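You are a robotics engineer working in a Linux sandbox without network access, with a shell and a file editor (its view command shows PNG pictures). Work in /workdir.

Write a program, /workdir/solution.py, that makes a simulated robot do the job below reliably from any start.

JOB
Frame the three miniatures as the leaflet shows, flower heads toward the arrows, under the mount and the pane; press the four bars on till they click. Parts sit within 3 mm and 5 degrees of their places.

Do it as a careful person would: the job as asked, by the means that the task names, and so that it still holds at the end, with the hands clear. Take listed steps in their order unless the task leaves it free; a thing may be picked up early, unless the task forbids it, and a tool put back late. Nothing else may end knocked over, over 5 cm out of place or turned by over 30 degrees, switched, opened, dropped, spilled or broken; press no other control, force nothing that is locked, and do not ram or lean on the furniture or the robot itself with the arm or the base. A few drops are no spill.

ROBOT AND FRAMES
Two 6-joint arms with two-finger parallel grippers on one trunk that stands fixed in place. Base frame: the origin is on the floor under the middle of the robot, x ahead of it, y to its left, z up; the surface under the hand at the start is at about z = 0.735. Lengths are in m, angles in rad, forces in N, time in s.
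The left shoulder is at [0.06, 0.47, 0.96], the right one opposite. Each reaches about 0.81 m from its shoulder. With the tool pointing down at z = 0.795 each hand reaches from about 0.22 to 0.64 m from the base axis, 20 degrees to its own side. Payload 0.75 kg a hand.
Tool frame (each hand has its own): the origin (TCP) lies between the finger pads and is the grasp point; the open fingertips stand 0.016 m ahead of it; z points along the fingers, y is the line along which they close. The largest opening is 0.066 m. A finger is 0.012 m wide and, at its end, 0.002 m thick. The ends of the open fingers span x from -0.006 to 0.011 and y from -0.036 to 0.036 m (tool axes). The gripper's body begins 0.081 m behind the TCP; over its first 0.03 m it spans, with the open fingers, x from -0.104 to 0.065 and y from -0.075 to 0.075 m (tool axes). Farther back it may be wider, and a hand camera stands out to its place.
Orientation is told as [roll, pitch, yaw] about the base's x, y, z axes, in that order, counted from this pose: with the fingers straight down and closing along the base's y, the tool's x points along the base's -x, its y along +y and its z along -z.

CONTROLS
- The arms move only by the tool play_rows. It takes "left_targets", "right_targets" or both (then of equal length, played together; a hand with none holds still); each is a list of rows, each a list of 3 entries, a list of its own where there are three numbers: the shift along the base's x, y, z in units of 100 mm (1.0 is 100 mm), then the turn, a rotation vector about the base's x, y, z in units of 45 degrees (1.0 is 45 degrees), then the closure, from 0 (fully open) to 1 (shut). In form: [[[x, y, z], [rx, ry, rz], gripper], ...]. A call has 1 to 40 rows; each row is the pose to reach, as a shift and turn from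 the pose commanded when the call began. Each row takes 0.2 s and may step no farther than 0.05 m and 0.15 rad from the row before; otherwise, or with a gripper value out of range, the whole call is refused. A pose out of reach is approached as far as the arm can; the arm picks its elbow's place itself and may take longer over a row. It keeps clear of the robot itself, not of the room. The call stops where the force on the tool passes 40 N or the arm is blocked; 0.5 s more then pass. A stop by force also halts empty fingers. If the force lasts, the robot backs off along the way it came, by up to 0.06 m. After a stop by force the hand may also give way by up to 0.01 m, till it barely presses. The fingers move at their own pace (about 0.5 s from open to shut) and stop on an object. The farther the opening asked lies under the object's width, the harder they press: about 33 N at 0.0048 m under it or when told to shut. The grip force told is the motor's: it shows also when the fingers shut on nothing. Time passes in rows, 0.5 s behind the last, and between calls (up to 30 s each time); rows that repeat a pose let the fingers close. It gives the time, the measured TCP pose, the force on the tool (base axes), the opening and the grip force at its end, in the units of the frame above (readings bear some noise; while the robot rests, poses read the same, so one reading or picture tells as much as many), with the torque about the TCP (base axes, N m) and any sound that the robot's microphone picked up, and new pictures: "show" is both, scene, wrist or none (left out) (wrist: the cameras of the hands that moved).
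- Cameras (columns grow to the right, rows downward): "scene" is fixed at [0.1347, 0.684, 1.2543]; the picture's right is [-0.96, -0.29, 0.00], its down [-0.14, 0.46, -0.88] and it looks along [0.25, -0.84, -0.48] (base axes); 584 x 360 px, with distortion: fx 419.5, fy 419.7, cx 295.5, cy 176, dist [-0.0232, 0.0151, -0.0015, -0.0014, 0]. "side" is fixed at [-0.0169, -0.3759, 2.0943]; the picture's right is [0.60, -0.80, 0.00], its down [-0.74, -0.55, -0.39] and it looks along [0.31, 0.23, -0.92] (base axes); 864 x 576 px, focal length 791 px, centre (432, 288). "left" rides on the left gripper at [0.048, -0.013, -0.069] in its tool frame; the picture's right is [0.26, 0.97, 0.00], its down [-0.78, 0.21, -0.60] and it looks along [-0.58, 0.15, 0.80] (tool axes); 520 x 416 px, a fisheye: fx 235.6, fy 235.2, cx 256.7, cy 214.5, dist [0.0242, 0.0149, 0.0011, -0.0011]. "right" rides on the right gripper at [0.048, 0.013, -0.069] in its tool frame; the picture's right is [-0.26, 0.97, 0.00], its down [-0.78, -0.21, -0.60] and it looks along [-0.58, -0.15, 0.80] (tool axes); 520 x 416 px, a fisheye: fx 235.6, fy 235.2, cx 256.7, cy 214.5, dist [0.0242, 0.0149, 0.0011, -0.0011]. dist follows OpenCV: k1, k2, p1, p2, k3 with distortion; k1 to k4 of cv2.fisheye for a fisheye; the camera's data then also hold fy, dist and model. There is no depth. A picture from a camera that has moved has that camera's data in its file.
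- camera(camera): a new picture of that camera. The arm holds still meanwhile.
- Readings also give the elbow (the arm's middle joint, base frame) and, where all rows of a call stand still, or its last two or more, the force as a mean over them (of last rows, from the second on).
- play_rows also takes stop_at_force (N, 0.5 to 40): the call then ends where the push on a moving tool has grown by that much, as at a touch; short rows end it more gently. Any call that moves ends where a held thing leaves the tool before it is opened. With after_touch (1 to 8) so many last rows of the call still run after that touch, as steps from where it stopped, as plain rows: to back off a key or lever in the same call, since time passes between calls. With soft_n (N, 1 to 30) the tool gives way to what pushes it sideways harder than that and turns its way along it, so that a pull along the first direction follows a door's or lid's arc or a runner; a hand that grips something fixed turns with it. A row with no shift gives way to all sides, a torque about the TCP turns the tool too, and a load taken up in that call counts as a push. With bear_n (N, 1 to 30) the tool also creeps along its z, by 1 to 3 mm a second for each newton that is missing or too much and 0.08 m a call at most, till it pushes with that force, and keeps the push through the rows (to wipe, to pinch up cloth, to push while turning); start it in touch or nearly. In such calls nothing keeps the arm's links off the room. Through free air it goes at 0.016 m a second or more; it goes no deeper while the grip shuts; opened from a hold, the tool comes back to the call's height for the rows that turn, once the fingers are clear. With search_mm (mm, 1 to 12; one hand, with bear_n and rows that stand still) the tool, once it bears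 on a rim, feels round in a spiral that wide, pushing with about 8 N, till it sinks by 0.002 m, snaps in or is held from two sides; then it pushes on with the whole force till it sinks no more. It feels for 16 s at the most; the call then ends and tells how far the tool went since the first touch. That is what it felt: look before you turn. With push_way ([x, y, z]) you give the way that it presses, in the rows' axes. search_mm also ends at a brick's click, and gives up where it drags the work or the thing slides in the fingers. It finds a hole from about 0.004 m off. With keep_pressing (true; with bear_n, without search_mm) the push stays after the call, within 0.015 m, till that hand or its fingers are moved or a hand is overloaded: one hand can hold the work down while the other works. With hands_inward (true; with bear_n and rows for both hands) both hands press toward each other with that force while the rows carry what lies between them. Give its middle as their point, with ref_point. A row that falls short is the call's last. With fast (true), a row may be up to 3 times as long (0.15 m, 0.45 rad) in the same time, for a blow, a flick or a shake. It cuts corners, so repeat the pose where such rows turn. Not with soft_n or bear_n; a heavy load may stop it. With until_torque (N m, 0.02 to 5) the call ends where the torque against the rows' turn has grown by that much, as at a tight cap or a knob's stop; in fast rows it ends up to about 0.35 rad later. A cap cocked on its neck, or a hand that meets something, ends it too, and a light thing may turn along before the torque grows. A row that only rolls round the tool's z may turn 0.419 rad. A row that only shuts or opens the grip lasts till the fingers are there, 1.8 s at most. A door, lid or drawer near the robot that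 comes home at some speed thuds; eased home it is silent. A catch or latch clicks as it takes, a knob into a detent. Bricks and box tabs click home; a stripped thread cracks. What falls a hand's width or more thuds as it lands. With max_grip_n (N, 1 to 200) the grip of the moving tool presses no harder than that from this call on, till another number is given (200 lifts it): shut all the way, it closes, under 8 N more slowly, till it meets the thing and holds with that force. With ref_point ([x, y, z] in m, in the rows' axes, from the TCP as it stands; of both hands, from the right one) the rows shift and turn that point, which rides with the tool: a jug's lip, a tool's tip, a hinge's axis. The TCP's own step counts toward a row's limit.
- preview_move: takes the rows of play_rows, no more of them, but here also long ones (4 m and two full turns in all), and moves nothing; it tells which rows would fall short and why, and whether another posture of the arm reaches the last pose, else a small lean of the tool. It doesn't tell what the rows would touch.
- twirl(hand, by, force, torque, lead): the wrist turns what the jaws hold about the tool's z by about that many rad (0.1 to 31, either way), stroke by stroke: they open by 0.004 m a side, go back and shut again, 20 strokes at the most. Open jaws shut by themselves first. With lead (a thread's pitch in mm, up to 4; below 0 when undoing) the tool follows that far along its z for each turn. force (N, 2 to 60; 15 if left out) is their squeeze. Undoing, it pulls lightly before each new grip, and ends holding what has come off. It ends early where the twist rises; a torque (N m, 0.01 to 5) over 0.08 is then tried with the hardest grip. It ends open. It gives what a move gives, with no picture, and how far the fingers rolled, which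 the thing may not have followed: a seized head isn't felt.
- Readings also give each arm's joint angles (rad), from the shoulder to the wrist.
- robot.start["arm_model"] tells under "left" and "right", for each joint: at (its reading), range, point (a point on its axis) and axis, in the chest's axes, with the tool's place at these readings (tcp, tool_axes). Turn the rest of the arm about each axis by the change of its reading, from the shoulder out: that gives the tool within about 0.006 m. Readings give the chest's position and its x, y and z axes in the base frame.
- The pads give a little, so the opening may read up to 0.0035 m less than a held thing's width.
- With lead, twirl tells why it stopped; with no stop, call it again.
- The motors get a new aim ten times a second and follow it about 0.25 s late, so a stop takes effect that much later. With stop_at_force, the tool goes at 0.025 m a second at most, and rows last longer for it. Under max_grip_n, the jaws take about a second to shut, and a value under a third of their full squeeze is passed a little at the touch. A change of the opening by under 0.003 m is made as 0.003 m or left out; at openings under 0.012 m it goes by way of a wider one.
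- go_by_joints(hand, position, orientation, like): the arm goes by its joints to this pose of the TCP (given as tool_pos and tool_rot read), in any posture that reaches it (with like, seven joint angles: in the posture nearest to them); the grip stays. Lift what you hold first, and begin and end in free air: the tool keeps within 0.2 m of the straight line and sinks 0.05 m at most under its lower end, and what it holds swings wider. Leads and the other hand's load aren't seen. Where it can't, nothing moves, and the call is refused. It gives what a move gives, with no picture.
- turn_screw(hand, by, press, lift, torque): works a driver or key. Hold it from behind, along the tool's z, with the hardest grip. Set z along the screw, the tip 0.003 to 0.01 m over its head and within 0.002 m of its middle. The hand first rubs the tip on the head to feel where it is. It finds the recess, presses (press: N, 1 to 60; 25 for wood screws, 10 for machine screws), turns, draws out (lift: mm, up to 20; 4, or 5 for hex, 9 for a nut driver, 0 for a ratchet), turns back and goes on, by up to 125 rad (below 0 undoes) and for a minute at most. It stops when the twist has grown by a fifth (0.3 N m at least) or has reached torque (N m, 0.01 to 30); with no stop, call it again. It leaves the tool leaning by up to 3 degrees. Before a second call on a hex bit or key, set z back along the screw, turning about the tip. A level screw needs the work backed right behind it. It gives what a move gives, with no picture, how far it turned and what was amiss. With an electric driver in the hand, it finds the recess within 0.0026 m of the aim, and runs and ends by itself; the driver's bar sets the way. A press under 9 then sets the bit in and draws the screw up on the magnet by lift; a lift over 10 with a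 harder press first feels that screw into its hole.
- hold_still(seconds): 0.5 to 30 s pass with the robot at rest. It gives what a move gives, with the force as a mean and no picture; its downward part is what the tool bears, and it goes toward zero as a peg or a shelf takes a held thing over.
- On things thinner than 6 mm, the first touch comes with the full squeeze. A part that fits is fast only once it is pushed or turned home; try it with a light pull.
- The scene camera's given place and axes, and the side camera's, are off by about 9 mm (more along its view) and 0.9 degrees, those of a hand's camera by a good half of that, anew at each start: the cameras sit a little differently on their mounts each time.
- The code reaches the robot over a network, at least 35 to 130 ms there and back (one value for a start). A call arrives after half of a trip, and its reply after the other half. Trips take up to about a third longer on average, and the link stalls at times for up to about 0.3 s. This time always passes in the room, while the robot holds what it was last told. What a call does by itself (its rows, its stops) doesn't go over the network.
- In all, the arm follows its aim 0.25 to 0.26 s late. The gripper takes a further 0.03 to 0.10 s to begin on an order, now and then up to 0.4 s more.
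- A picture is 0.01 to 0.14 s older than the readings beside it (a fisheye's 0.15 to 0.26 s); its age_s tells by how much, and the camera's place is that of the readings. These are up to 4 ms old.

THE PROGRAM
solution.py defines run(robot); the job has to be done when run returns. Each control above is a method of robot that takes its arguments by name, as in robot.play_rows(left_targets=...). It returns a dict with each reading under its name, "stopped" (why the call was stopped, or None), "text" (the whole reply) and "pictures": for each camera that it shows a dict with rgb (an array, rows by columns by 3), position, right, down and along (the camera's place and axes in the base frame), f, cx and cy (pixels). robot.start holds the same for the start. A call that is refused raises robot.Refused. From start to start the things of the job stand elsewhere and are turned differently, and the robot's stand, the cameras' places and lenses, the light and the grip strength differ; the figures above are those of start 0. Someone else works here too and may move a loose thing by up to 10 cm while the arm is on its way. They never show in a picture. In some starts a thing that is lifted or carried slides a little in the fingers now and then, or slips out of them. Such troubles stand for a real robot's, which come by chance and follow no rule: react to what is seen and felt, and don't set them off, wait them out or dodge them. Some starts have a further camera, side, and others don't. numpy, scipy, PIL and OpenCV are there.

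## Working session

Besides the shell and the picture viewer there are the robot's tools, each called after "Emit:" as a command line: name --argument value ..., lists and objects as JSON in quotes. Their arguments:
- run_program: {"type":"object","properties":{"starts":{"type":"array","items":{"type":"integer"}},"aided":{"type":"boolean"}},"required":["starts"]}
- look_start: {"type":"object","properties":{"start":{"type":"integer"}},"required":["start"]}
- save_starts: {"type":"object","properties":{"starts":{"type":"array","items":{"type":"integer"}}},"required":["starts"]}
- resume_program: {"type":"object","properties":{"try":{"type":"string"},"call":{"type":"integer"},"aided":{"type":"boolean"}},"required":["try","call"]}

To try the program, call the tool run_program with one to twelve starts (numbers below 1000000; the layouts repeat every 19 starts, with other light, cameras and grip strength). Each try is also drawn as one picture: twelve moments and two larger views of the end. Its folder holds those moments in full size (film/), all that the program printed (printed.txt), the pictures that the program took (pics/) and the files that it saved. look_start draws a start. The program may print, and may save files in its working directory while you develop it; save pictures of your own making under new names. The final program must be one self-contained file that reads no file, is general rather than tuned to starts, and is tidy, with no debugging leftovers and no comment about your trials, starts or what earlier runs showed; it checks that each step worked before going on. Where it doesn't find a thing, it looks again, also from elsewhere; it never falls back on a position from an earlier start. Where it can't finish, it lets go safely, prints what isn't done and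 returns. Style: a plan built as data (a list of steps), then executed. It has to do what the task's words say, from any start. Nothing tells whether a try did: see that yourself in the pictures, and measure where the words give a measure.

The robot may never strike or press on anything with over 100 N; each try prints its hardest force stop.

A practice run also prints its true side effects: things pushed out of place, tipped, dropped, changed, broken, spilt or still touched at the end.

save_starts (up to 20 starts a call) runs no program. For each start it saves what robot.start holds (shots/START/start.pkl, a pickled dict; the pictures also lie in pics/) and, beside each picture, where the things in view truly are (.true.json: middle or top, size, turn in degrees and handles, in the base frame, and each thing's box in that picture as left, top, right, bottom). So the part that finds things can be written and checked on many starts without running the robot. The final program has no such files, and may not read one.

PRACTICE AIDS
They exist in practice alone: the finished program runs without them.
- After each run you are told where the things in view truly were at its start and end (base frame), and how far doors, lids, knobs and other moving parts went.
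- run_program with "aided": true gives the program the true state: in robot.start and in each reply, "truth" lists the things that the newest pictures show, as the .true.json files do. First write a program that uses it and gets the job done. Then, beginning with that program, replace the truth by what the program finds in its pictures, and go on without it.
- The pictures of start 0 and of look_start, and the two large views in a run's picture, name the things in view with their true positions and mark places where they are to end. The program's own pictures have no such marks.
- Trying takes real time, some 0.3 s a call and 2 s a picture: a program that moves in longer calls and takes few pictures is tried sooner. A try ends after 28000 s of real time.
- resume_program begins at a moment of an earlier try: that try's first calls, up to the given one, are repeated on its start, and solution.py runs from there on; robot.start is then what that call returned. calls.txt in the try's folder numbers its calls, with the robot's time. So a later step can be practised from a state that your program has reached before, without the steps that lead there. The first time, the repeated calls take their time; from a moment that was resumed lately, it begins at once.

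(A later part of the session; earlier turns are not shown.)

View /workdir/start0/pics/000_scene.png

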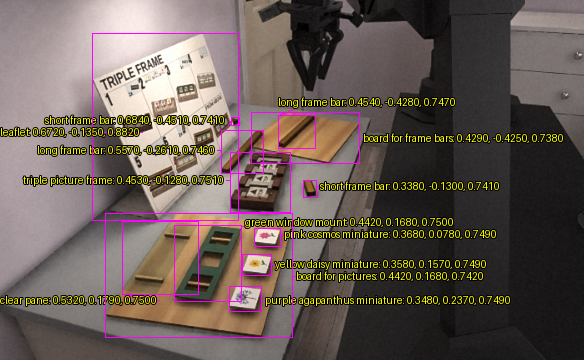

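View /workdir/start0/pics/000_side.png

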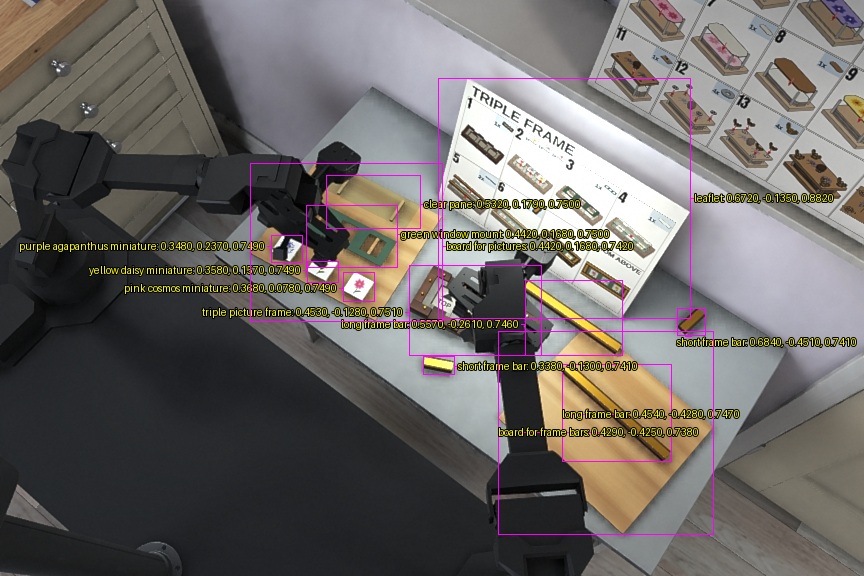

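```bash
cd /workdir; cat w/truth.txt | head -150; ls runs/007*; cat w/dev.py w/mont.py w/zoom.py
```

```text
--- 0
triple picture frame         [0.453, -0.128, 0.751] [0.225, 0.095, 0.031] -82.0 0 [0.735, 0.766] 
pink cosmos miniature        [0.368, 0.078, 0.749] [0.042, 0.042, 0.006] -83.0 0 [0.746, 0.752] 
purple agapanthus miniature  [0.348, 0.237, 0.749] [0.042, 0.042, 0.006] -83.0 0 [0.746, 0.752] 
yellow daisy miniature       [0.358, 0.157, 0.749] [0.042, 0.042, 0.006] -83.0 0 [0.746, 0.752] 
green window mount           [0.442, 0.168, 0.75] [0.19, 0.06, 0.002] -83.0 0 [0.749, 0.751] 
clear pane                   [0.532, 0.179, 0.75] [0.19, 0.06, 0.002] -83.0 0 [0.749, 0.751] 
long frame bar               [0.557, -0.261, 0.746] [0.225, 0.021, 0.013] -92.0 2 [0.735, 0.757] 
long frame bar               [0.454, -0.428, 0.747] [0.225, 0.021, 0.013] -97.0 0 [0.741, 0.754] 
short frame bar              [0.684, -0.451, 0.741] [0.021, 0.052, 0.013] -102.0 0 [0.735, 0.748] 
short frame bar              [0.338, -0.13, 0.741] [0.021, 0.052, 0.013] 25.0 0 [0.735, 0.748] 
board for frame bars         [0.429, -0.425, 0.738] [0.28, 0.25, 0.006] -97.0 0 [0.735, 0.741] 
leaflet                      [0.672, -0.135, 0.882] [0.42, 0.121, 0.295] -90.0 0 [0.735, 1.03] 
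board for pictures           [0.442, 0.168, 0.742] [0.28, 0.25, 0.014] -83.0 0 [0.735, 0.749] 
--- 1
triple picture frame         [0.404, -0.03, 0.751] [0.225, 0.095, 0.031] -85.0 0 [0.735, 0.766] 
pink cosmos miniature        [0.327, 0.173, 0.749] [0.042, 0.042, 0.006] -83.0 0 [0.746, 0.752] 
purple agapanthus miniature  [0.308, 0.331, 0.749] [0.042, 0.042, 0.006] -83.0 0 [0.746, 0.752] 
yellow daisy miniature       [0.318, 0.252, 0.749] [0.042, 0.042, 0.006] -83.0 0 [0.746, 0.752] 
green window mount           [0.402, 0.262, 0.75] [0.19, 0.06, 0.002] -83.0 0 [0.749, 0.751] 
clear pane                   [0.491, 0.272, 0.75] [0.19, 0.06, 0.002] -83.0 0 [0.749, 0.751] 
long frame bar               [0.496, -0.154, 0.746] [0.225, 0.021, 0.013] 89.0 2 [0.735, 0.757] 
long frame bar               [0.4, -0.317, 0.747] [0.225, 0.021, 0.013] -96.0 0 [0.741, 0.754] 
short frame bar              [0.293, -0.298, 0.747] [0.021, 0.052, 0.013] 72.0 0 [0.741, 0.754] 
short frame bar              [0.277, -0.182, 0.747] [0.021, 0.052, 0.013] -142.0 0 [0.741, 0.754] 
board for frame bars         [0.375, -0.314, 0.738] [0.28, 0.25, 0.006] -96.0 0 [0.735, 0.741] 
board for pictures           [0.402, 0.262, 0.742] [0.28, 0.25, 0.014] -83.0 0 [0.735, 0.749] 
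leaflet                      [0.622, -0.035, 0.882] [0.42, 0.121, 0.295] -90.0 0 [0.735, 1.03] 
--- 2
triple picture frame         [0.416, -0.122, 0.751] [0.225, 0.095, 0.031] -86.0 0 [0.735, 0.766] 
pink cosmos miniature        [0.306, 0.08, 0.749] [0.042, 0.042, 0.006] -89.0 0 [0.746, 0.752] 
purple agapanthus miniature  [0.302, 0.24, 0.749] [0.042, 0.042, 0.006] -89.0 0 [0.746, 0.752] 
yellow daisy miniature       [0.304, 0.16, 0.749] [0.042, 0.042, 0.006] -89.0 0 [0.746, 0.752] 
green window mount           [0.389, 0.162, 0.75] [0.19, 0.06, 0.002] -89.0 0 [0.749, 0.751] 
clear pane                   [0.479, 0.164, 0.75] [0.19, 0.06, 0.002] -89.0 0 [0.749, 0.751] 
long frame bar               [0.553, -0.5, 0.746] [0.225, 0.021, 0.013] -129.0 3 [0.735, 0.757] 
long frame bar               [0.425, -0.438, 0.747] [0.225, 0.021, 0.013] -93.0 0 [0.741, 0.754] 
short frame bar              [0.289, -0.076, 0.741] [0.021, 0.052, 0.013] -170.0 0 [0.735, 0.748] 
short frame bar              [0.323, -0.3, 0.747] [0.021, 0.052, 0.013] 102.0 0 [0.741, 0.754] 
board for frame bars         [0.4, -0.437, 0.738] [0.28, 0.25, 0.006] -93.0 0 [0.735, 0.741] 
leaflet                      [0.616, -0.132, 0.882] [0.42, 0.121, 0.295] -91.0 0 [0.735, 1.03] 
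board for pictures           [0.389, 0.162, 0.742] [0.28, 0.25, 0.014] -89.0 0 [0.735, 0.749] 
leaflet                      [0.624, -0.365, 1.417] [0.42, 0.121, 0.295] -90.0 0 [1.27, 1.565] 
--- 3
triple picture frame         [0.52, -0.135, 0.751] [0.225, 0.095, 0.031] -90.0 0 [0.735, 0.766] 
pink cosmos miniature        [0.403, 0.057, 0.749] [0.042, 0.042, 0.006] -86.0 0 [0.746, 0.752] 
purple agapanthus miniature  [0.392, 0.217, 0.749] [0.042, 0.042, 0.006] -86.0 0 [0.746, 0.752] 
yellow daisy miniature       [0.397, 0.137, 0.749] [0.042, 0.042, 0.006] -86.0 0 [0.746, 0.752] 
green window mount           [0.482, 0.143, 0.75] [0.19, 0.06, 0.002] -86.0 0 [0.749, 0.751] 
clear pane                   [0.572, 0.149, 0.75] [0.19, 0.06, 0.002] -86.0 0 [0.749, 0.751] 
long frame bar               [0.573, -0.42, 0.747] [0.225, 0.021, 0.013] -89.0 0 [0.741, 0.754] 
long frame bar               [0.513, -0.42, 0.747] [0.225, 0.021, 0.013] -89.0 0 [0.741, 0.754] 
short frame bar              [0.613, -0.191, 0.741] [0.021, 0.052, 0.013] 80.0 0 [0.735, 0.748] 
short frame bar              [0.408, -0.098, 0.741] [0.021, 0.052, 0.013] 149.0 0 [0.735, 0.748] 
board for pictures           [0.482, 0.143, 0.742] [0.28, 0.25, 0.014] -86.0 0 [0.735, 0.749] 
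board for frame bars         [0.489, -0.421, 0.738] [0.28, 0.25, 0.006] -89.0 0 [0.735, 0.741] 
leaflet                      [0.722, -0.135, 0.882] [0.42, 0.121, 0.295] -90.0 0 [0.735, 1.03] 
--- 4
triple picture frame         [0.496, -0.025, 0.751] [0.225, 0.095, 0.031] -92.0 0 [0.735, 0.766] 
pink cosmos miniature        [0.37, 0.168, 0.749] [0.042, 0.042, 0.006] -87.0 0 [0.746, 0.752] 
purple agapanthus miniature  [0.362, 0.328, 0.749] [0.042, 0.042, 0.006] -87.0 0 [0.746, 0.752] 
yellow daisy miniature       [0.366, 0.248, 0.749] [0.042, 0.042, 0.006] -87.0 0 [0.746, 0.752] 
green window mount           [0.451, 0.252, 0.75] [0.19, 0.06, 0.002] -87.0 0 [0.749, 0.751] 
clear pane                   [0.541, 0.257, 0.75] [0.19, 0.06, 0.002] -87.0 0 [0.749, 0.751] 
long frame bar               [0.543, -0.378, 0.747] [0.225, 0.021, 0.013] -93.0 0 [0.741, 0.754] 
long frame bar               [0.477, -0.33, 0.747] [0.225, 0.021, 0.013] -87.0 0 [0.741, 0.754] 
short frame bar              [0.33, -0.137, 0.741] [0.021, 0.052, 0.013] 35.0 0 [0.735, 0.748] 
short frame bar              [0.395, -0.092, 0.741] [0.021, 0.052, 0.013] 141.0 0 [0.735, 0.748] 
board for pictures           [0.451, 0.252, 0.742] [0.28, 0.25, 0.014] -87.0 0 [0.735, 0.749] 
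board for frame bars         [0.452, -0.331, 0.738] [0.28, 0.25, 0.006] -87.0 0 [0.735, 0.741] 
leaflet                      [0.666, -0.045, 0.882] [0.42, 0.121, 0.295] -88.0 0 [0.735, 1.03] 
--- 5
triple picture frame         [0.412, -0.073, 0.751] [0.225, 0.095, 0.031] -91.0 0 [0.735, 0.766] 
pink cosmos miniature        [0.31, 0.134, 0.749] [0.042, 0.042, 0.006] -94.0 0 [0.746, 0.752] 
purple agapanthus miniature  [0.322, 0.293, 0.749] [0.042, 0.042, 0.006] -94.0 0 [0.746, 0.752] 
yellow daisy miniature       [0.316, 0.213, 0.749] [0.042, 0.042, 0.006] -94.0 0 [0.746, 0.752] 
green window mount           [0.401, 0.207, 0.75] [0.19, 0.06, 0.002] -94.0 0 [0.749, 0.751] 
clear pane                   [0.491, 0.2, 0.75] [0.19, 0.06, 0.002] -94.0 0 [0.749, 0.751] 
long frame bar               [0.244, -0.378, 0.741] [0.225, 0.021, 0.013] 89.0 0 [0.735, 0.748] 
long frame bar               [0.425, -0.37, 0.747] [0.225, 0.021, 0.013] -90.0 0 [0.741, 0.754] 
short frame bar              [0.532, -0.37, 0.745] [0.021, 0.052, 0.013] -172.0 18 [0.735, 0.756] 
short frame bar              [0.364, -0.287, 0.747] [0.021, 0.052, 0.013] -81.0 0 [0.741, 0.754] 
board for frame bars         [0.4, -0.37, 0.738] [0.28, 0.25, 0.006] -90.0 0 [0.735, 0.741] 
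board for pictures           [0.401, 0.207, 0.742] [0.28, 0.25, 0.014] -94.0 0 [0.735, 0.749] 
leaflet                      [0.615, -0.081, 0.882] [0.42, 0.121, 0.295] -89.0 0 [0.735, 1.03] 
leaflet                      [0.624, -0.315, 1.417] [0.42, 0.121, 0.295] -90.0 0 [1.27, 1.565] 
--- 6
triple picture frame         [0.501, -0.076, 0.751] [0.225, 0.095, 0.031] -96.0 0 [0.735, 0.766] 
pink cosmos miniature        [0.428, 0.127, 0.749] [0.042, 0.042, 0.006] -86.0 0 [0.746, 0.752] 
purple agapanthus miniature  [0.416, 0.287, 0.749] [0.042, 0.042, 0.006] -86.0 0 [0.746, 0.752] 
yellow daisy miniature       [0.422, 0.207, 0.749] [0.042, 0.042, 0.006] -86.0 0 [0.746, 0.752] 
green window mount           [0.507, 0.213, 0.75] [0.19, 0.06, 0.002] -86.0 0 [0.749, 0.751] 
clear pane                   [0.597, 0.219, 0.75] [0.19, 0.06, 0.002] -86.0 0 [0.749, 0.751] 
long frame bar               [0.604, -0.431, 0.747] [0.225, 0.021, 0.013] -127.0 0 [0.741, 0.754] 
long frame bar               [0.508, -0.378, 0.747] [0.225, 0.021, 0.013] -92.0 0 [0.741, 0.754] 
short frame bar              [0.403, -0.395, 0.747] [0.021, 0.052, 0.013] -131.0 0 [0.741, 0.754] 
short frame bar              [0.604, -0.156, 0.741] [0.021, 0.052, 0.013] 101.0 0 [0.735, 0.748] 
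board for frame bars         [0.483, -0.378, 0.738] [0.28, 0.25, 0.006] -92.0 0 [0.735, 0.741] 
leaflet                      [0.722, -0.085, 0.882] [0.42, 0.121, 0.295] -90.0 0 [0.735, 1.03] 
board for pictures           [0.507, 0.213, 0.742] [0.28, 0.25, 0.014] -86.0 0 [0.735, 0.749] 
--- 7
triple picture frame         [0.473, 0.077, 0.751] [0.225, 0.095, 0.031] -95.0 0 [0.735, 0.766] 
pink cosmos miniature        [0.38, 0.283, 0.749] [0.042, 0.042, 0.006] -85.0 0 [0.746, 0.752] 
purple agapanthus miniature  [0.366, 0.442, 0.749] [0.042, 0.042, 0.006] -85.0 0 [0.746, 0.752] 
yellow daisy miniature       [0.373, 0.363, 0.749] [0.042, 0.042, 0.006] -85.0 0 [0.746, 0.752] 
green window mount           [0.458, 0.37, 0.75] [0.19, 0.06, 0.002] -85.0 0 [0.749, 0.751] 
clear pane                   [0.547, 0.377, 0.75] [0.19, 0.06, 0.002] -85.0 0 [0.749, 0.751] 
long frame bar               [0.617, -0.18, 0.746] [0.225, 0.021, 0.013] -179.0 2 [0.735, 0.757] 
long frame bar               [0.475, -0.22, 0.747] [0.225, 0.021, 0.013] -90.0 0 [0.741, 0.754] 
short frame bar              [0.307, -0.222, 0.745] [0.021, 0.052, 0.013] 113.0 8 [0.735, 0.755] 
short frame bar              [0.324, 0.022, 0.741] [0.021, 0.052, 0.013] 156.0 0 [0.735, 0.748] 
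board for pictures           [0.458, 0.37, 0.742] [0.28, 0.25, 0.014] -85.0 0 [0.735, 0.749] 
leaflet                      [0.672, 0.065, 0.882] [0.42, 0.121, 0.295] -90.0 0 [0.735, 1.03] 
board for frame bars         [0.45, -0.22, 0.738] [0.28, 0.25, 0.006] -90.0 0 [0.735, 0.741] 
--- 8
triple picture frame         [0.395, 0.066, 0.751] [0.225, 0.095, 0.031] -88.0 0 [0.735, 0.766] 
pink cosmos miniature        [0.308, 0.275, 0.749] [0.042, 0.042, 0.006] -85.0 0 [0.746, 0.752] 
purple agapanthus miniature  [0.293, 0.435, 0.749] [0.042, 0.042, 0.006] -85.0 0 [0.746, 0.752] 
yellow daisy miniature       [0.301, 0.355, 0.749] [0.042, 0.042, 0.006] -85.0 0 [0.746, 0.752] 
green window mount           [0.385, 0.363, 0.75] [0.19, 0.06, 0.002] -85.0 0 [0.749, 0.751] 
clear pane                   [0.475, 0.371, 0.75] [0.19, 0.06, 0.002] -85.0 0 [0.749, 0.751] 
long frame bar               [0.248, -0.218, 0.741] [0.225, 0.021, 0.013] 92.0 0 [0.735, 0.748] 
long frame bar               [0.425, -0.22, 0.747] [0.225, 0.021, 0.013] -90.0 0 [0.741, 0.754] 
short frame bar              [0.48, -0.104, 0.747] [0.021, 0.052, 0.013] -123.0 0 [0.741, 0.754] 
short frame bar              [0.498, -0.198, 0.747] [0.021, 0.052, 0.013] 100.0 0 [0.741, 0.754] 
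board for pictures           [0.385, 0.363, 0.742] [0.28, 0.25, 0.014] -85.0 0 [0.735, 0.749] 
leaflet                      [0.622, 0.065, 0.882] [0.42, 0.121, 0.295] -90.0 0 [0.735, 1.03] 
board for frame bars         [0.4, -0.22, 0.738] [0.28, 0.25, 0.006] -90.0 0 [0.735, 0.741] 
--- 9
triple picture frame         [0.344, 0.055, 0.751] [0.225, 0.095, 0.031] -98.0 0 [0.735, 0.766] 
pink cosmos miniature        [0.253, 0.272, 0.749] [0.042, 0.042, 0.006] -90.0 0 [0.746, 0.752] 
purple agapanthus miniature  [0.253, 0.432, 0.749] [0.042, 0.042, 0.006] -90.0 0 [0.746, 0.752] 
yellow daisy miniature       [0.253, 0.352, 0.749] [0.042, 0.042, 0.006] -90.0 0 [0.746, 0.752] 
green window mount           [0.338, 0.352, 0.75] [0.19, 0.06, 0.002] -90.0 0 [0.749, 0.751] 
clear pane                   [0.428, 0.352, 0.75] [0.19, 0.06, 0.002] -90.0 0 [0.749, 0.751] 
long frame bar               [0.422, -0.224, 0.747] [0.225, 0.021, 0.013] -86.0 0 [0.741, 0.754] 
long frame bar               [0.362, -0.228, 0.747] [0.225, 0.021, 0.013] -86.0 0 [0.741, 0.754] 
short frame bar              [0.461, 0.045, 0.741] [0.021, 0.052, 0.013] 67.0 0 [0.735, 0.748] 
short frame bar              [0.225, -0.227, 0.747] [0.021, 0.052, 0.013] 125.0 0 [0.741, 0.754] 
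leaflet                      [0.57, 0.058, 0.882] [0.42, 0.121, 0.295] -90.0 0 [0.735, 1.03] 
board for pictures           [0.338, 0.352, 0.742] [0.28, 0.25, 0.014] -90.0 0 [0.735, 0.749] 
board for frame bars         [0.337, -0.23, 0.738] [0.28, 0.25, 0.006] -86.0 0 [0.735, 0.741] 
leaflet                      [0.574, -0.165, 1.417] [0.42, 0.121, 0.295] -90.0 0 [1.27, 1.565] 
--- 10
triple picture frame         [0.361, 0.064, 0.751] [0.225, 0.095, 0.031] -94.0 0 [0.735, 0.766] 
pink cosmos miniature        [0.23, 0.281, 0.749] [0.042, 0.042, 0.006] -96.0 0 [0.746, 0.752] 
purple agapanthus miniature  [0.247, 0.44, 0.749] [0.042, 0.042, 0.006] -96.0 0 [0.746, 0.752] 
yellow daisy miniature       [0.239, 0.36, 0.749] [0.042, 0.042, 0.006] -96.0 0 [0.746, 0.752] 
green window mount           [0.323, 0.352, 0.75] [0.19, 0.06, 0.002] -96.0 0 [0.749, 0.751] 
clear pane                   [0.413, 0.342, 0.75] [0.19, 0.06, 0.002] -96.0 0 [0.749, 0.751] 
L001.jpg
L002.jpg
L003.jpg
L004.jpg
L005.jpg
L006.jpg
L007.jpg
L008.jpg
L009.jpg
L010.jpg
L011.jpg
L012.jpg
L013.jpg
L014.jpg
L015.jpg
L016.jpg
L017.jpg
L018.jpg
L019.jpg
L020.jpg
L021.jpg
L022.jpg
L023.jpg
L024.jpg
L025.jpg
L026.jpg
L027.jpg
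L028.jpg
L029.jpg
L030.jpg
L031.jpg
L032.jpg
L033.jpg
L034.jpg
L035.jpg
L036.jpg
L037.jpg
L038.jpg
L039.jpg
L040.jpg
L041.jpg
L042.jpg
L043.jpg
L044.jpg
L045.jpg
L046.jpg
L047.jpg
L048.jpg
L049.jpg
L050.jpg
L051.jpg
L052.jpg
L053.jpg
L054.jpg
L055.jpg
L056.jpg
L057.jpg
L058.jpg
L059.jpg
L060.jpg
L061.jpg
L062.jpg
L063.jpg
L064.jpg
L065.jpg
L066.jpg
L067.jpg
L068.jpg
L069.jpg
L070.jpg
L071.jpg
L072.jpg
L073.jpg
L074.jpg
L075.jpg
L076.jpg
L077.jpg
L078.jpg
L079.jpg
L080.jpg
L081.jpg
L082.jpg
L083.jpg
L084.jpg
L085.jpg
L086.jpg
L087.jpg
L088.jpg
L089.jpg
L090.jpg
L091.jpg
L092.jpg
L093.jpg
L094.jpg
L095.jpg
L096.jpg
L097.jpg
L098.jpg
L099.jpg
L100.jpg
L101.jpg
L102.jpg
L103.jpg
L104.jpg
L105.jpg
L106.jpg
L107.jpg
L108.jpg
L109.jpg
L110.jpg
L111.jpg
L112.jpg
L113.jpg
L114.jpg
L115.jpg
L116.jpg
L117.jpg
L118.jpg
L119.jpg
L120.jpg
L121.jpg
L122.jpg
L123.jpg
L124.jpg
L125.jpg
L126.jpg
L127.jpg
L128.jpg
L129.jpg
L130.jpg
L131.jpg
L132.jpg
L133.jpg
L134.jpg
L135.jpg
L136.jpg
L137.jpg
L138.jpg
L139.jpg
L140.jpg
L141.jpg
L142.jpg
L143.jpg
L144.jpg
L145.jpg
L146.jpg
L147.jpg
L148.jpg
L149.jpg
L150.jpg
L151.jpg
L152.jpg
L153.jpg
L154.jpg
L155.jpg
L156.jpg
L157.jpg
L158.jpg
L159.jpg
L160.jpg
L161.jpg
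L162.jpg
L163.jpg
L164.jpg
L165.jpg
L166.jpg
L167.jpg
L168.jpg
L169.jpg
L170.jpg
L171.jpg
L172.jpg
L173.jpg
L174.jpg
L175.jpg
L176.jpg
L177.jpg
L178.jpg
L179.jpg
L180.jpg
L181.jpg
L182.jpg
calls.txt
film
film.png
pics
printed.txt
solution.py
import sys,pickle,glob,time,json; sys.path.insert(0,'/workdir/w')
for f in sorted(glob.glob('/workdir/src/[a-y]_*.py')): exec(compile(open(f).read(),f,'exec'))
np.set_printoptions(suppress=True,precision=2,linewidth=200)
from kin import rmat,Kin,J6
def campose(d): return pose(d['position'],squared_up(np.array([d['right'],d['down'],d['along']]).T))
def draw(v,items,s=2,gamma=.7):
    im=cv2.resize((255*(v.rgb[...,::-1].clip(0,255)/255)**gamma).astype(np.uint8),None,fx=s,fy=s,interpolation=cv2.INTER_CUBIC)
    m=cv2.resize(v.clear.astype(np.uint8),None,fx=s,fy=s,interpolation=cv2.INTER_NEAREST)
    cv2.drawContours(im,cv2.findContours(m,cv2.RETR_LIST,cv2.CHAIN_APPROX_NONE)[0],-1,(255,120,0),1)
    for it in items:
        sh,at=it[:2]; hid=it[2] if len(it)>2 else ()
        idx,px,n,c,w=v.edges(sh,at,hid)
        if not len(idx): continue
        o,st=v.steps(px,n,c,2,1.0); ok=((np.abs(o)<.7)&(st>0)).any(1)
        for p,k in zip(px,ok): cv2.circle(im,tuple(np.rint(((p+.5)*s-.5)*16).astype(int)),16 if s>1.5 else 8,(0,255,0) if k else (0,0,255),-1,cv2.LINE_AA,4)
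    return im
def sheet(ims,out,cols=3):
    ims=list(ims)
    while len(ims)%cols and len(ims)>cols: ims.append(ims[0]*0)
    cv2.imwrite(out,np.vstack([np.hstack(ims[k:k+cols]) for k in range(0,len(ims),cols)]))
def toolpose(r,h): return pose(r[h+'_tool_pos'],rmat(r[h+'_tool_rot']))
def lenses(st):
    o={}
    for h in('left','right'):
        o[h]=Lens(st['pictures'][h],toolpose(st,h)); assert o[h].calibrate(st['pictures'][h]['rgb'],st[h+'_grip_width'])
    return o
import sys
from PIL import Image, ImageDraw
def mont(files,out,cols=3,scale=1.0,crop=None):
    ims=[Image.open(f).convert('RGB') for f in files]
    if crop: ims=[i.crop(crop) for i in ims]
    ims=[i.resize((int(i.width*scale),int(i.height*scale)),Image.LANCZOS) for i in ims]
    w=max(i.width for i in ims);h=max(i.height for i in ims)
    m=Image.new('RGB',(w*min(cols,len(ims)),h*((len(ims)+cols-1)//cols)))
    for k,i in enumerate(ims):
        ImageDraw.Draw(i).text((2,2),files[k].split('/')[-1],fill=(0,255,0)); m.paste(i,((k%cols)*w,(k//cols)*h))
    m.save(out)
if __name__=='__main__':
    a=sys.argv[1:]; crop=None
    if a[3].startswith('crop='): crop=tuple(map(int,a[3][5:].split(','))); a.pop(3)
    mont(a[3:],a[0],int(a[1]),float(a[2]),crop)
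import sys,cv2,numpy as np
def zoom(f,out,box,s,gamma=0.75,grid=20):
    im=cv2.imread(f) if isinstance(f,str) else f
    l,t,r,b=box; im=cv2.resize(im[t:b,l:r],None,fx=s,fy=s,interpolation=cv2.INTER_CUBIC)
    im=(255*(im/255.)**gamma).astype(np.uint8)
    if grid:
      for x in range((l//grid+1)*grid,r,grid):
        X=int((x-l+.5)*s); cv2.line(im,(X,0),(X,8),(0,255,0)); cv2.putText(im,str(x),(X-12,20),0,0.4,(0,255,0))
        for y in range((t//grid+1)*grid,b,grid): cv2.circle(im,(X,int((y-t+.5)*s)),1,(0,255,0),-1)
      for y in range((t//grid+1)*grid,b,grid):
        Y=int((y-t+.5)*s); cv2.line(im,(0,Y),(8,Y),(0,255,0)); cv2.putText(im,str(y),(10,Y+4),0,0.4,(0,255,0))
    if out: cv2.imwrite(out,im)
    return im
if __name__=='__main__':
    a=sys.argv; zoom(a[1],a[2],tuple(map(int,a[3].split(','))),float(a[4]),float(a[5]) if len(a)>5 else .75)
```

```bash
cd /workdir; sed -n '150,300p' w/truth.txt | grep -v miniature | grep -v mount | grep -v pane | awk '{$1=$1};1'; tail -60 runs/007*/printed.txt | cut -c1-220
```

```text
long frame bar [0.519, -0.287, 0.745] [0.225, 0.021, 0.013] -63.0 3 [0.735, 0.755]
long frame bar [0.373, -0.238, 0.747] [0.225, 0.021, 0.013] -88.0 0 [0.741, 0.754]
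short frame bar [0.459, 0.014, 0.741] [0.021, 0.052, 0.013] -16.0 0 [0.735, 0.748]
short frame bar [0.322, -0.175, 0.747] [0.021, 0.052, 0.013] -33.0 0 [0.741, 0.754]
leaflet [0.559, 0.083, 0.882] [0.42, 0.121, 0.295] -90.0 0 [0.735, 1.03]
board for pictures [0.323, 0.352, 0.742] [0.28, 0.25, 0.014] -96.0 0 [0.735, 0.749]
board for frame bars [0.349, -0.239, 0.738] [0.28, 0.25, 0.006] -88.0 0 [0.735, 0.741]
--- 11
triple picture frame [0.491, -0.13, 0.751] [0.225, 0.095, 0.031] -107.0 0 [0.735, 0.766]
long frame bar [0.54, -0.487, 0.747] [0.225, 0.021, 0.013] 90.0 0 [0.741, 0.754]
long frame bar [0.503, -0.422, 0.747] [0.225, 0.021, 0.013] -93.0 0 [0.741, 0.754]
short frame bar [0.442, -0.491, 0.747] [0.021, 0.052, 0.013] -137.0 0 [0.741, 0.754]
short frame bar [0.36, -0.315, 0.747] [0.021, 0.052, 0.013] -126.0 0 [0.741, 0.754]
board for pictures [0.509, 0.156, 0.742] [0.28, 0.25, 0.014] -89.0 0 [0.735, 0.749]
board for frame bars [0.478, -0.421, 0.738] [0.28, 0.25, 0.006] -93.0 0 [0.735, 0.741]
leaflet [0.716, -0.11, 0.882] [0.42, 0.121, 0.295] -90.0 0 [0.735, 1.03]
--- 12
triple picture frame [0.445, -0.088, 0.751] [0.225, 0.095, 0.031] -82.0 0 [0.735, 0.766]
long frame bar [0.535, -0.439, 0.746] [0.225, 0.021, 0.013] -172.0 2 [0.735, 0.757]
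long frame bar [0.395, -0.396, 0.747] [0.225, 0.021, 0.013] -92.0 0 [0.741, 0.754]
short frame bar [0.292, -0.054, 0.741] [0.021, 0.052, 0.013] -27.0 0 [0.735, 0.748]
short frame bar [0.321, -0.448, 0.747] [0.021, 0.052, 0.013] -47.0 0 [0.741, 0.754]
board for pictures [0.412, 0.206, 0.742] [0.28, 0.25, 0.014] -87.0 0 [0.735, 0.749]
leaflet [0.622, -0.085, 0.882] [0.42, 0.121, 0.295] -90.0 0 [0.735, 1.03]
board for frame bars [0.37, -0.395, 0.738] [0.28, 0.25, 0.006] -92.0 0 [0.735, 0.741]
leaflet [0.624, -0.315, 1.417] [0.42, 0.121, 0.295] -90.0 0 [1.27, 1.565]
--- 13
triple picture frame [0.464, -0.032, 0.751] [0.225, 0.095, 0.031] -88.0 0 [0.735, 0.766]
long frame bar [0.558, -0.257, 0.747] [0.225, 0.021, 0.013] -87.0 0 [0.741, 0.754]
long frame bar [0.471, -0.307, 0.747] [0.225, 0.021, 0.013] -89.0 0 [0.741, 0.754]
short frame bar [0.305, -0.121, 0.741] [0.021, 0.052, 0.013] -96.0 0 [0.735, 0.748]
short frame bar [0.28, -0.268, 0.741] [0.021, 0.052, 0.013] 21.0 0 [0.735, 0.748]
board for frame bars [0.446, -0.307, 0.738] [0.28, 0.25, 0.006] -89.0 0 [0.735, 0.741]
leaflet [0.672, -0.035, 0.882] [0.42, 0.121, 0.295] -90.0 0 [0.735, 1.03]
board for pictures [0.449, 0.256, 0.742] [0.28, 0.25, 0.014] -81.0 0 [0.735, 0.749]
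--- 14
triple picture frame [0.47, 0.065, 0.751] [0.225, 0.095, 0.031] -90.0 0 [0.735, 0.766]
long frame bar [0.303, -0.261, 0.745] [0.225, 0.021, 0.013] -78.0 6 [0.735, 0.755]
long frame bar [0.475, -0.22, 0.747] [0.225, 0.021, 0.013] -90.0 0 [0.741, 0.754]
short frame bar [0.356, 0.108, 0.741] [0.021, 0.052, 0.013] 73.0 0 [0.735, 0.748]
short frame bar [0.338, 0.017, 0.741] [0.021, 0.052, 0.013] -135.0 0 [0.735, 0.748]
board for pictures [0.455, 0.358, 0.742] [0.28, 0.25, 0.014] -93.0 0 [0.735, 0.749]
board for frame bars [0.45, -0.22, 0.738] [0.28, 0.25, 0.006] -90.0 0 [0.735, 0.741]
leaflet [0.672, 0.065, 0.882] [0.42, 0.121, 0.295] -90.0 0 [0.735, 1.03]
--- 15
triple picture frame [0.405, 0.017, 0.751] [0.225, 0.095, 0.031] -76.0 0 [0.735, 0.766]
long frame bar [0.253, -0.257, 0.745] [0.225, 0.021, 0.013] -74.0 6 [0.735, 0.756]
long frame bar [0.425, -0.264, 0.747] [0.225, 0.021, 0.013] -90.0 0 [0.741, 0.754]
short frame bar [0.235, 0.038, 0.741] [0.021, 0.052, 0.013] -165.0 0 [0.735, 0.748]
short frame bar [0.502, -0.359, 0.747] [0.021, 0.052, 0.013] -95.0 0 [0.741, 0.754]
board for pictures [0.372, 0.31, 0.742] [0.28, 0.25, 0.014] -93.0 0 [0.735, 0.749]
leaflet [0.609, -0.008, 0.882] [0.42, 0.121, 0.295] -90.0 0 [0.735, 1.03]
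board for frame bars [0.4, -0.264, 0.738] [0.28, 0.25, 0.006] -90.0 0 [0.735, 0.741]
--- 16
triple picture frame [0.588, -0.03, 0.751] [0.225, 0.095, 0.031] -89.0 0 [0.735, 0.766]
long frame bar [0.421, -0.139, 0.744] [0.225, 0.021, 0.013] 79.0 17 [0.735, 0.754]
long frame bar [0.575, -0.32, 0.747] [0.225, 0.021, 0.013] -90.0 0 [0.741, 0.754]
short frame bar [0.389, -0.287, 0.741] [0.021, 0.052, 0.013] 78.0 0 [0.735, 0.748]
short frame bar [0.39, -0.375, 0.741] [0.021, 0.052, 0.013] -118.0 0 [0.735, 0.748]
board for pictures [0.54, 0.246, 0.742] [0.28, 0.25, 0.014] -88.0 0 [0.735, 0.749]
board for frame bars [0.55, -0.32, 0.738] [0.28, 0.25, 0.006] -90.0 0 [0.735, 0.741]
leaflet [0.766, -0.018, 0.882] [0.42, 0.121, 0.295] -90.0 0 [0.735, 1.03]
--- 17
triple picture frame [0.434, -0.127, 0.751] [0.225, 0.095, 0.031] -98.0 0 [0.735, 0.766]
long frame bar [0.484, -0.416, 0.747] [0.225, 0.021, 0.013] -93.0 0 [0.741, 0.754]
long frame bar [0.425, -0.412, 0.747] [0.225, 0.021, 0.013] -93.0 0 [0.741, 0.754]
short frame bar [0.594, -0.455, 0.741] [0.021, 0.052, 0.013] -163.0 0 [0.735, 0.748]
short frame bar [0.289, -0.09, 0.741] [0.021, 0.052, 0.013] 135.0 0 [0.735, 0.748]
board for pictures [0.396, 0.161, 0.742] [0.28, 0.25, 0.014] -86.0 0 [0.735, 0.749]
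leaflet [0.614, -0.131, 0.882] [0.42, 0.121, 0.295] -89.0 0 [0.735, 1.03]
board for frame bars [0.4, -0.411, 0.738] [0.28, 0.25, 0.006] -93.0 0 [0.735, 0.741]
leaflet [0.624, -0.365, 1.417] [0.42, 0.121, 0.295] -90.0 0 [1.27, 1.565]
--- 18
triple picture frame [0.484, 0.025, 0.751] [0.225, 0.095, 0.031] -88.0 0 [0.735, 0.766]
long frame bar [0.577, -0.309, 0.747] [0.225, 0.021, 0.013] -53.0 4 [0.735, 0.758]
long frame bar [0.462, -0.248, 0.747] [0.225, 0.021, 0.013] -89.0 0 [0.741, 0.754]
short frame bar [0.341, 0.051, 0.741] [0.021, 0.052, 0.013] 168.0 0 [0.735, 0.748]
short frame bar [0.397, -0.349, 0.747] [0.021, 0.052, 0.013] 85.0 0 [0.741, 0.754]
board for frame bars [0.437, -0.249, 0.738] [0.28, 0.25, 0.006] -89.0 0 [0.735, 0.741]
leaflet [0.662, 0.019, 0.882] [0.42, 0.121, 0.295] -91.0 0 [0.735, 1.03]
board for pictures [0.421, 0.303, 0.742] [0.28, 0.25, 0.014] -91.0 0 [0.735, 0.749]
--- 19
triple picture frame [0.453, -0.128, 0.751] [0.225, 0.095, 0.031] -82.0 0 [0.735, 0.766]
long frame bar [0.557, -0.261, 0.746] [0.225, 0.021, 0.013] -92.0 2 [0.735, 0.757]
long frame bar [0.454, -0.428, 0.747] [0.225, 0.021, 0.013] -97.0 0 [0.741, 0.754]
short frame bar [0.684, -0.451, 0.741] [0.021, 0.052, 0.013] -102.0 0 [0.735, 0.748]
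short frame bar [0.338, -0.13, 0.741] [0.021, 0.052, 0.013] 25.0 0 [0.735, 0.748]
leaflet [0.672, -0.135, 0.882] [0.42, 0.121, 0.295] -90.0 0 [0.735, 1.03]
board for frame bars [0.429, -0.425, 0.738] [0.28, 0.25, 0.006] -97.0 0 [0.735, 0.741]
board for pictures [0.442, 0.168, 0.742] [0.28, 0.25, 0.014] -83.0 0 [0.735, 0.749]
leaflet [0.674, -0.365, 1.417] [0.42, 0.121, 0.295] -90.0 0 [1.27, 1.565]
 L155 t=375 frame:57/0.80 boardf:10/0.92 mount:93/0.73 long2:127/0.74 long1:48/0.77 pane:46/0.73
     held [-1.4 -0.2  1.2] [-1.1  1.4 -0.1]     part [ 1.4 -0.6  2. ] [ 0.1 -0.2  0. ] F [ 0.2 -0.2  8.8] w 20.2
 L156 t=376 frame:57/0.80 boardf:10/0.92 mount:90/0.71 long2:129/0.75 long1:48/0.77 pane:49/0.78
     held [-1.5 -0.2  1.2] [-1.1  1.5 -0.1]     part [ 1.5 -0.6  2. ] [ 0.1 -0.1  0. ] F [-0.8 -1.5  7.4] w 20.2
== release long2 right cost 0.8 grip [-46.5   0.   19. ] lean 10 on frame
 L157 t=380 frame:91/0.93 boardf:52/1.00 mount:84/0.74 long2:169/0.78(1.5mm,0.3d) long1:66/0.91 pane:39/0.58
     part [ 1.2 -0.8  2.5] [-0.2 -0.   0. ] F [-1.4  0.3 -6.8] w 28.3
== pick short2 right cost 0.0 grip [ 3.8  0.  19. ] lean 0 on frame
 L158 t=388 boardf:69/1.00(1.6mm,0.2d) mount!:7/0.65 long1:101/0.80 short2:66/0.93 short1!:7/1.00
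     tool [ 2.   0.9 62.4] [ 0.3 -0.3 -0.2]
 L159 t=390 boardf:50/1.00 long1:26/0.71 short2:77/0.93
     tool [-0.5 -0.4 23.5] [-0.2  0.4  0.3]
 L160 t=391 boardf:44/1.00 short2:78/0.76
     tool [ 0.2 -1.2 13.1] [-0.5  0.4  0. ]
 L161 t=392 boardf:36/1.00 short2:73/0.67
     tool [ 1.1 -1.  -0.5] [-0.4  0.2 -0.1]
 L162 t=393 boardf:35/1.00 short2:63/0.77
     held [ 1.3 -0.2  1.4] [-0.3 -0.2 -0. ]     part [-137.6 -155.6  -19.8] [  0.3   3.4 156.5] F [2.6 1.1 9.3] w 20.2
 L163 t=395 frame:29/0.70 boardf:51/1.00 long1:98/0.79 short2:83/0.87
     held [ 1.3 -0.2  1.5] [-0.4  0.3  0. ]     part [-131.7 -155.3   17.3] [ -0.3   2.  156.3] F [-0.7 -0.4 -9.4] w 20.2
== lay short2 right cost 0.0 grip [ 3.8  0.  19. ] lean 0 on frame
 L164 t=401 frame:67/0.61(1.6mm,0.2d) boardf:52/1.00 mount:87/0.64 long2:179/0.84 long1:147/0.98 short2:74/0.77 pane!:6/0.08
     held [ 1.3 -0.2  1.5] [-0.4  0.5  0. ]     part [ 2.  -4.8 43.6] [-0.5 -0.3 -0.2] F [-1.9 -2.8  3.6] w 20.2
 L165 t=402 frame!:35/0.46 boardf:40/1.00 mount:88/0.63 long2:100/0.72 long1:124/0.95 short2:63/0.66 pane!:5/0.09
     held [ 1.3 -0.2  1.5] [-0.4  0.5  0. ]     part [-0.4 -1.  19. ] [-0.5  0.3 -0.3] F [-3.8 -3.8  4.4] w 20.2
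 L166 t=409 frame!:35/0.49 boardf:28/1.00 mount:94/0.63 long2:81/0.69 long1:107/0.91 short2:62/0.65 pane!:8/0.14
     held [ 1.3 -0.2  1.5] [-0.5  0.5  0. ]     part [-0.2 -0.1  9.5] [0.  0.1 0.3] F [-4.4 -3.6  3.2] w 20.2
 L167 t=410 frame!:25/0.36 boardf:27/1.00 mount:99/0.67 long2:72/0.67 long1:104/0.89 short2:66/0.69 pane!:12/0.23
     held [ 1.2 -0.2  1.4] [-0.5  0.5 -0. ]     part [-1.  -0.5  6.5] [-0.   0.1  0.3] F [0.5 0.1 8.8] w 20.2
 L168 t=412 frame:38/0.58 boardf:27/1.00 mount:114/0.72 long2:71/0.67 long1:100/0.89 short2:68/0.71 pane!:9/0.17
     held [ 1.2 -0.2  1.4] [-0.5  0.5 -0. ]     part [0.  0.6 2.6] [-0.1 -0.1  0.1] F [-6.2 -7.1  4. ] w 20.2
 L169 t=413 frame!:32/0.47 boardf:27/1.00 mount:113/0.73 long2:74/0.68 long1:94/0.86 short2:66/0.69 pane!:13/0.25
     held [ 1.1 -0.2  1.4] [-0.5  0.7 -0.1]     part [0.6 1.2 1.9] [ 0.3 -0.2 -0. ] F [-3.3 -3.  10.2] w 20.2
 L170 t=414 frame!:34/0.50 boardf:27/1.00 mount:110/0.69 long2:73/0.68 long1:100/0.90 short2:68/0.71 pane!:12/0.22
     held [ 1.1 -0.2  1.4] [-0.5  0.8 -0.1]     part [0.7 1.3 2. ] [ 0.3 -0.2 -0.1] F [-10.5  -8.5   6.3] w 20.2
 L171 t=416 frame!:33/0.49 boardf:27/1.00 mount:111/0.69 long2:72/0.67 long1:98/0.89 short2:66/0.69 pane!:8/0.17
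     held [ 1.1 -0.1  1.4] [-0.5  1.  -0.1]     part [0.7 1.3 1.8] [ 0.3 -0.3 -0. ] F [-3.7 -2.4  8.9] w 20.2
 L172 t=418 frame!:31/0.46 boardf:27/1.00 mount:110/0.68 long2:71/0.67 long1:97/0.87 short2:68/0.71 pane!:8/0.16
     held [ 1.1 -0.1  1.4] [-0.5  1.1 -0.1]     part [0.7 0.9 1.8] [ 0.  -0.2  0. ] F [-8.6 -6.2  9.1] w 20.2
 L173 t=419 frame:38/0.56 boardf:27/1.00 mount:110/0.69 long2:72/0.68 long1:100/0.90 short2:67/0.70 pane!:9/0.17
     held [ 1.1 -0.1  1.4] [-0.5  1.2 -0.1]     part [0.8 1.  1.9] [ 0.  -0.4  0.1] F [-4.8 -3.9 10.1] w 20.2
 L174 t=423 frame:42/0.58 boardf:29/1.00 mount!:67/0.45 long2:80/0.68 long1:113/0.94 short2:64/0.67 pane!:6/0.12
     held [ 1.1 -0.1  1.4] [-0.6  1.2 -0.1]     part [ 0.3 -0.6  9. ] [-0.2  0.3 -0.1] F [ 7.6  7.2 -6.3] w 20.2
 L175 t=424 frame:42/0.61 boardf:28/1.00 mount:94/0.60 long2:71/0.67 long1:110/0.94 short2:69/0.72 pane!:8/0.14
     held [ 1.1 -0.1  1.4] [-0.6  1.3 -0.1]     part [-0.6 -0.2  4.6] [ 0.1  0.1 -0. ] F [2.4 1.7 5.2] w 20.2
 L176 t=426 frame:40/0.61 boardf:26/0.97 mount:104/0.65 long2:67/0.64 long1:106/0.93 short2:68/0.71 pane!:10/0.19
     held [ 1.1 -0.1  1.4] [-0.6  1.4 -0.1]     part [0.6 0.3 2. ] [ 0.  -0.2 -0. ] F [-7.  -7.3  6.5] w 20.2
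 L177 t=427 frame:44/0.65 boardf:27/1.00 mount:101/0.63 long2:68/0.63 long1:100/0.90 short2:63/0.71 pane!:16/0.30
     held [ 1.1 -0.1  1.3] [-0.7  1.5 -0.2]     part [1.1 0.5 1.5] [ 0.4 -0.4 -0. ] F [-6.8 -5.7 12. ] w 20.2
 L178 t=429 frame:42/0.62 boardf:27/1.00 mount:108/0.67 long2:72/0.68 long1:100/0.90 short2:67/0.76 pane!:11/0.20
     held [ 1.1 -0.1  1.3] [-0.8  1.6 -0.2]     part [1.1 0.6 1.7] [ 0.2 -0.5 -0. ] F [-6.3 -6.   6.6] w 20.2
 L179 t=430 frame:45/0.66 boardf:27/1.00 mount:110/0.69 long2:70/0.66 long1:98/0.88 short2:64/0.77 pane!:8/0.15
     held [ 1.1 -0.1  1.3] [-0.9  1.6 -0.2]     part [1.1 0.6 1.6] [ 0.1 -0.5 -0. ] F [-5.6 -6.1  6.7] w 20.2
 L180 t=431 frame:45/0.66 boardf:27/1.00 mount:106/0.67 long2:71/0.66 long1:99/0.89 short2:69/0.83 pane!:10/0.18
     held [ 1.1 -0.1  1.3] [-1.1  1.7 -0.2]     part [1.1 0.5 1.7] [ 0.1 -0.3 -0. ] F [-3.8 -2.6  8.6] w 20.2
 L181 t=433 frame:45/0.66 boardf:27/1.00 mount:108/0.67 long2:70/0.66 long1:103/0.93 short2:69/0.83 pane!:13/0.24
     held [ 1.2 -0.1  1.2] [-1.3  1.8 -0.2]     part [1.2 0.4 1.4] [-0.  -0.4  0. ] F [4.7 4.8 8.8] w 20.2
== release short2 right cost 0.0 grip [ 3.8  0.  19. ] lean 0 on frame
 L182 t=436 frame!:43/0.47 boardf:43/1.00 mount:108/0.64 long2:171/0.82 long1:137/1.00 short2:99/0.94 pane!:6/0.09
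     part [0.5 0.1 1. ] [ 0.3 -0.6  0.2] F [ 2.3  1.1 -8.6] w 28.3
```

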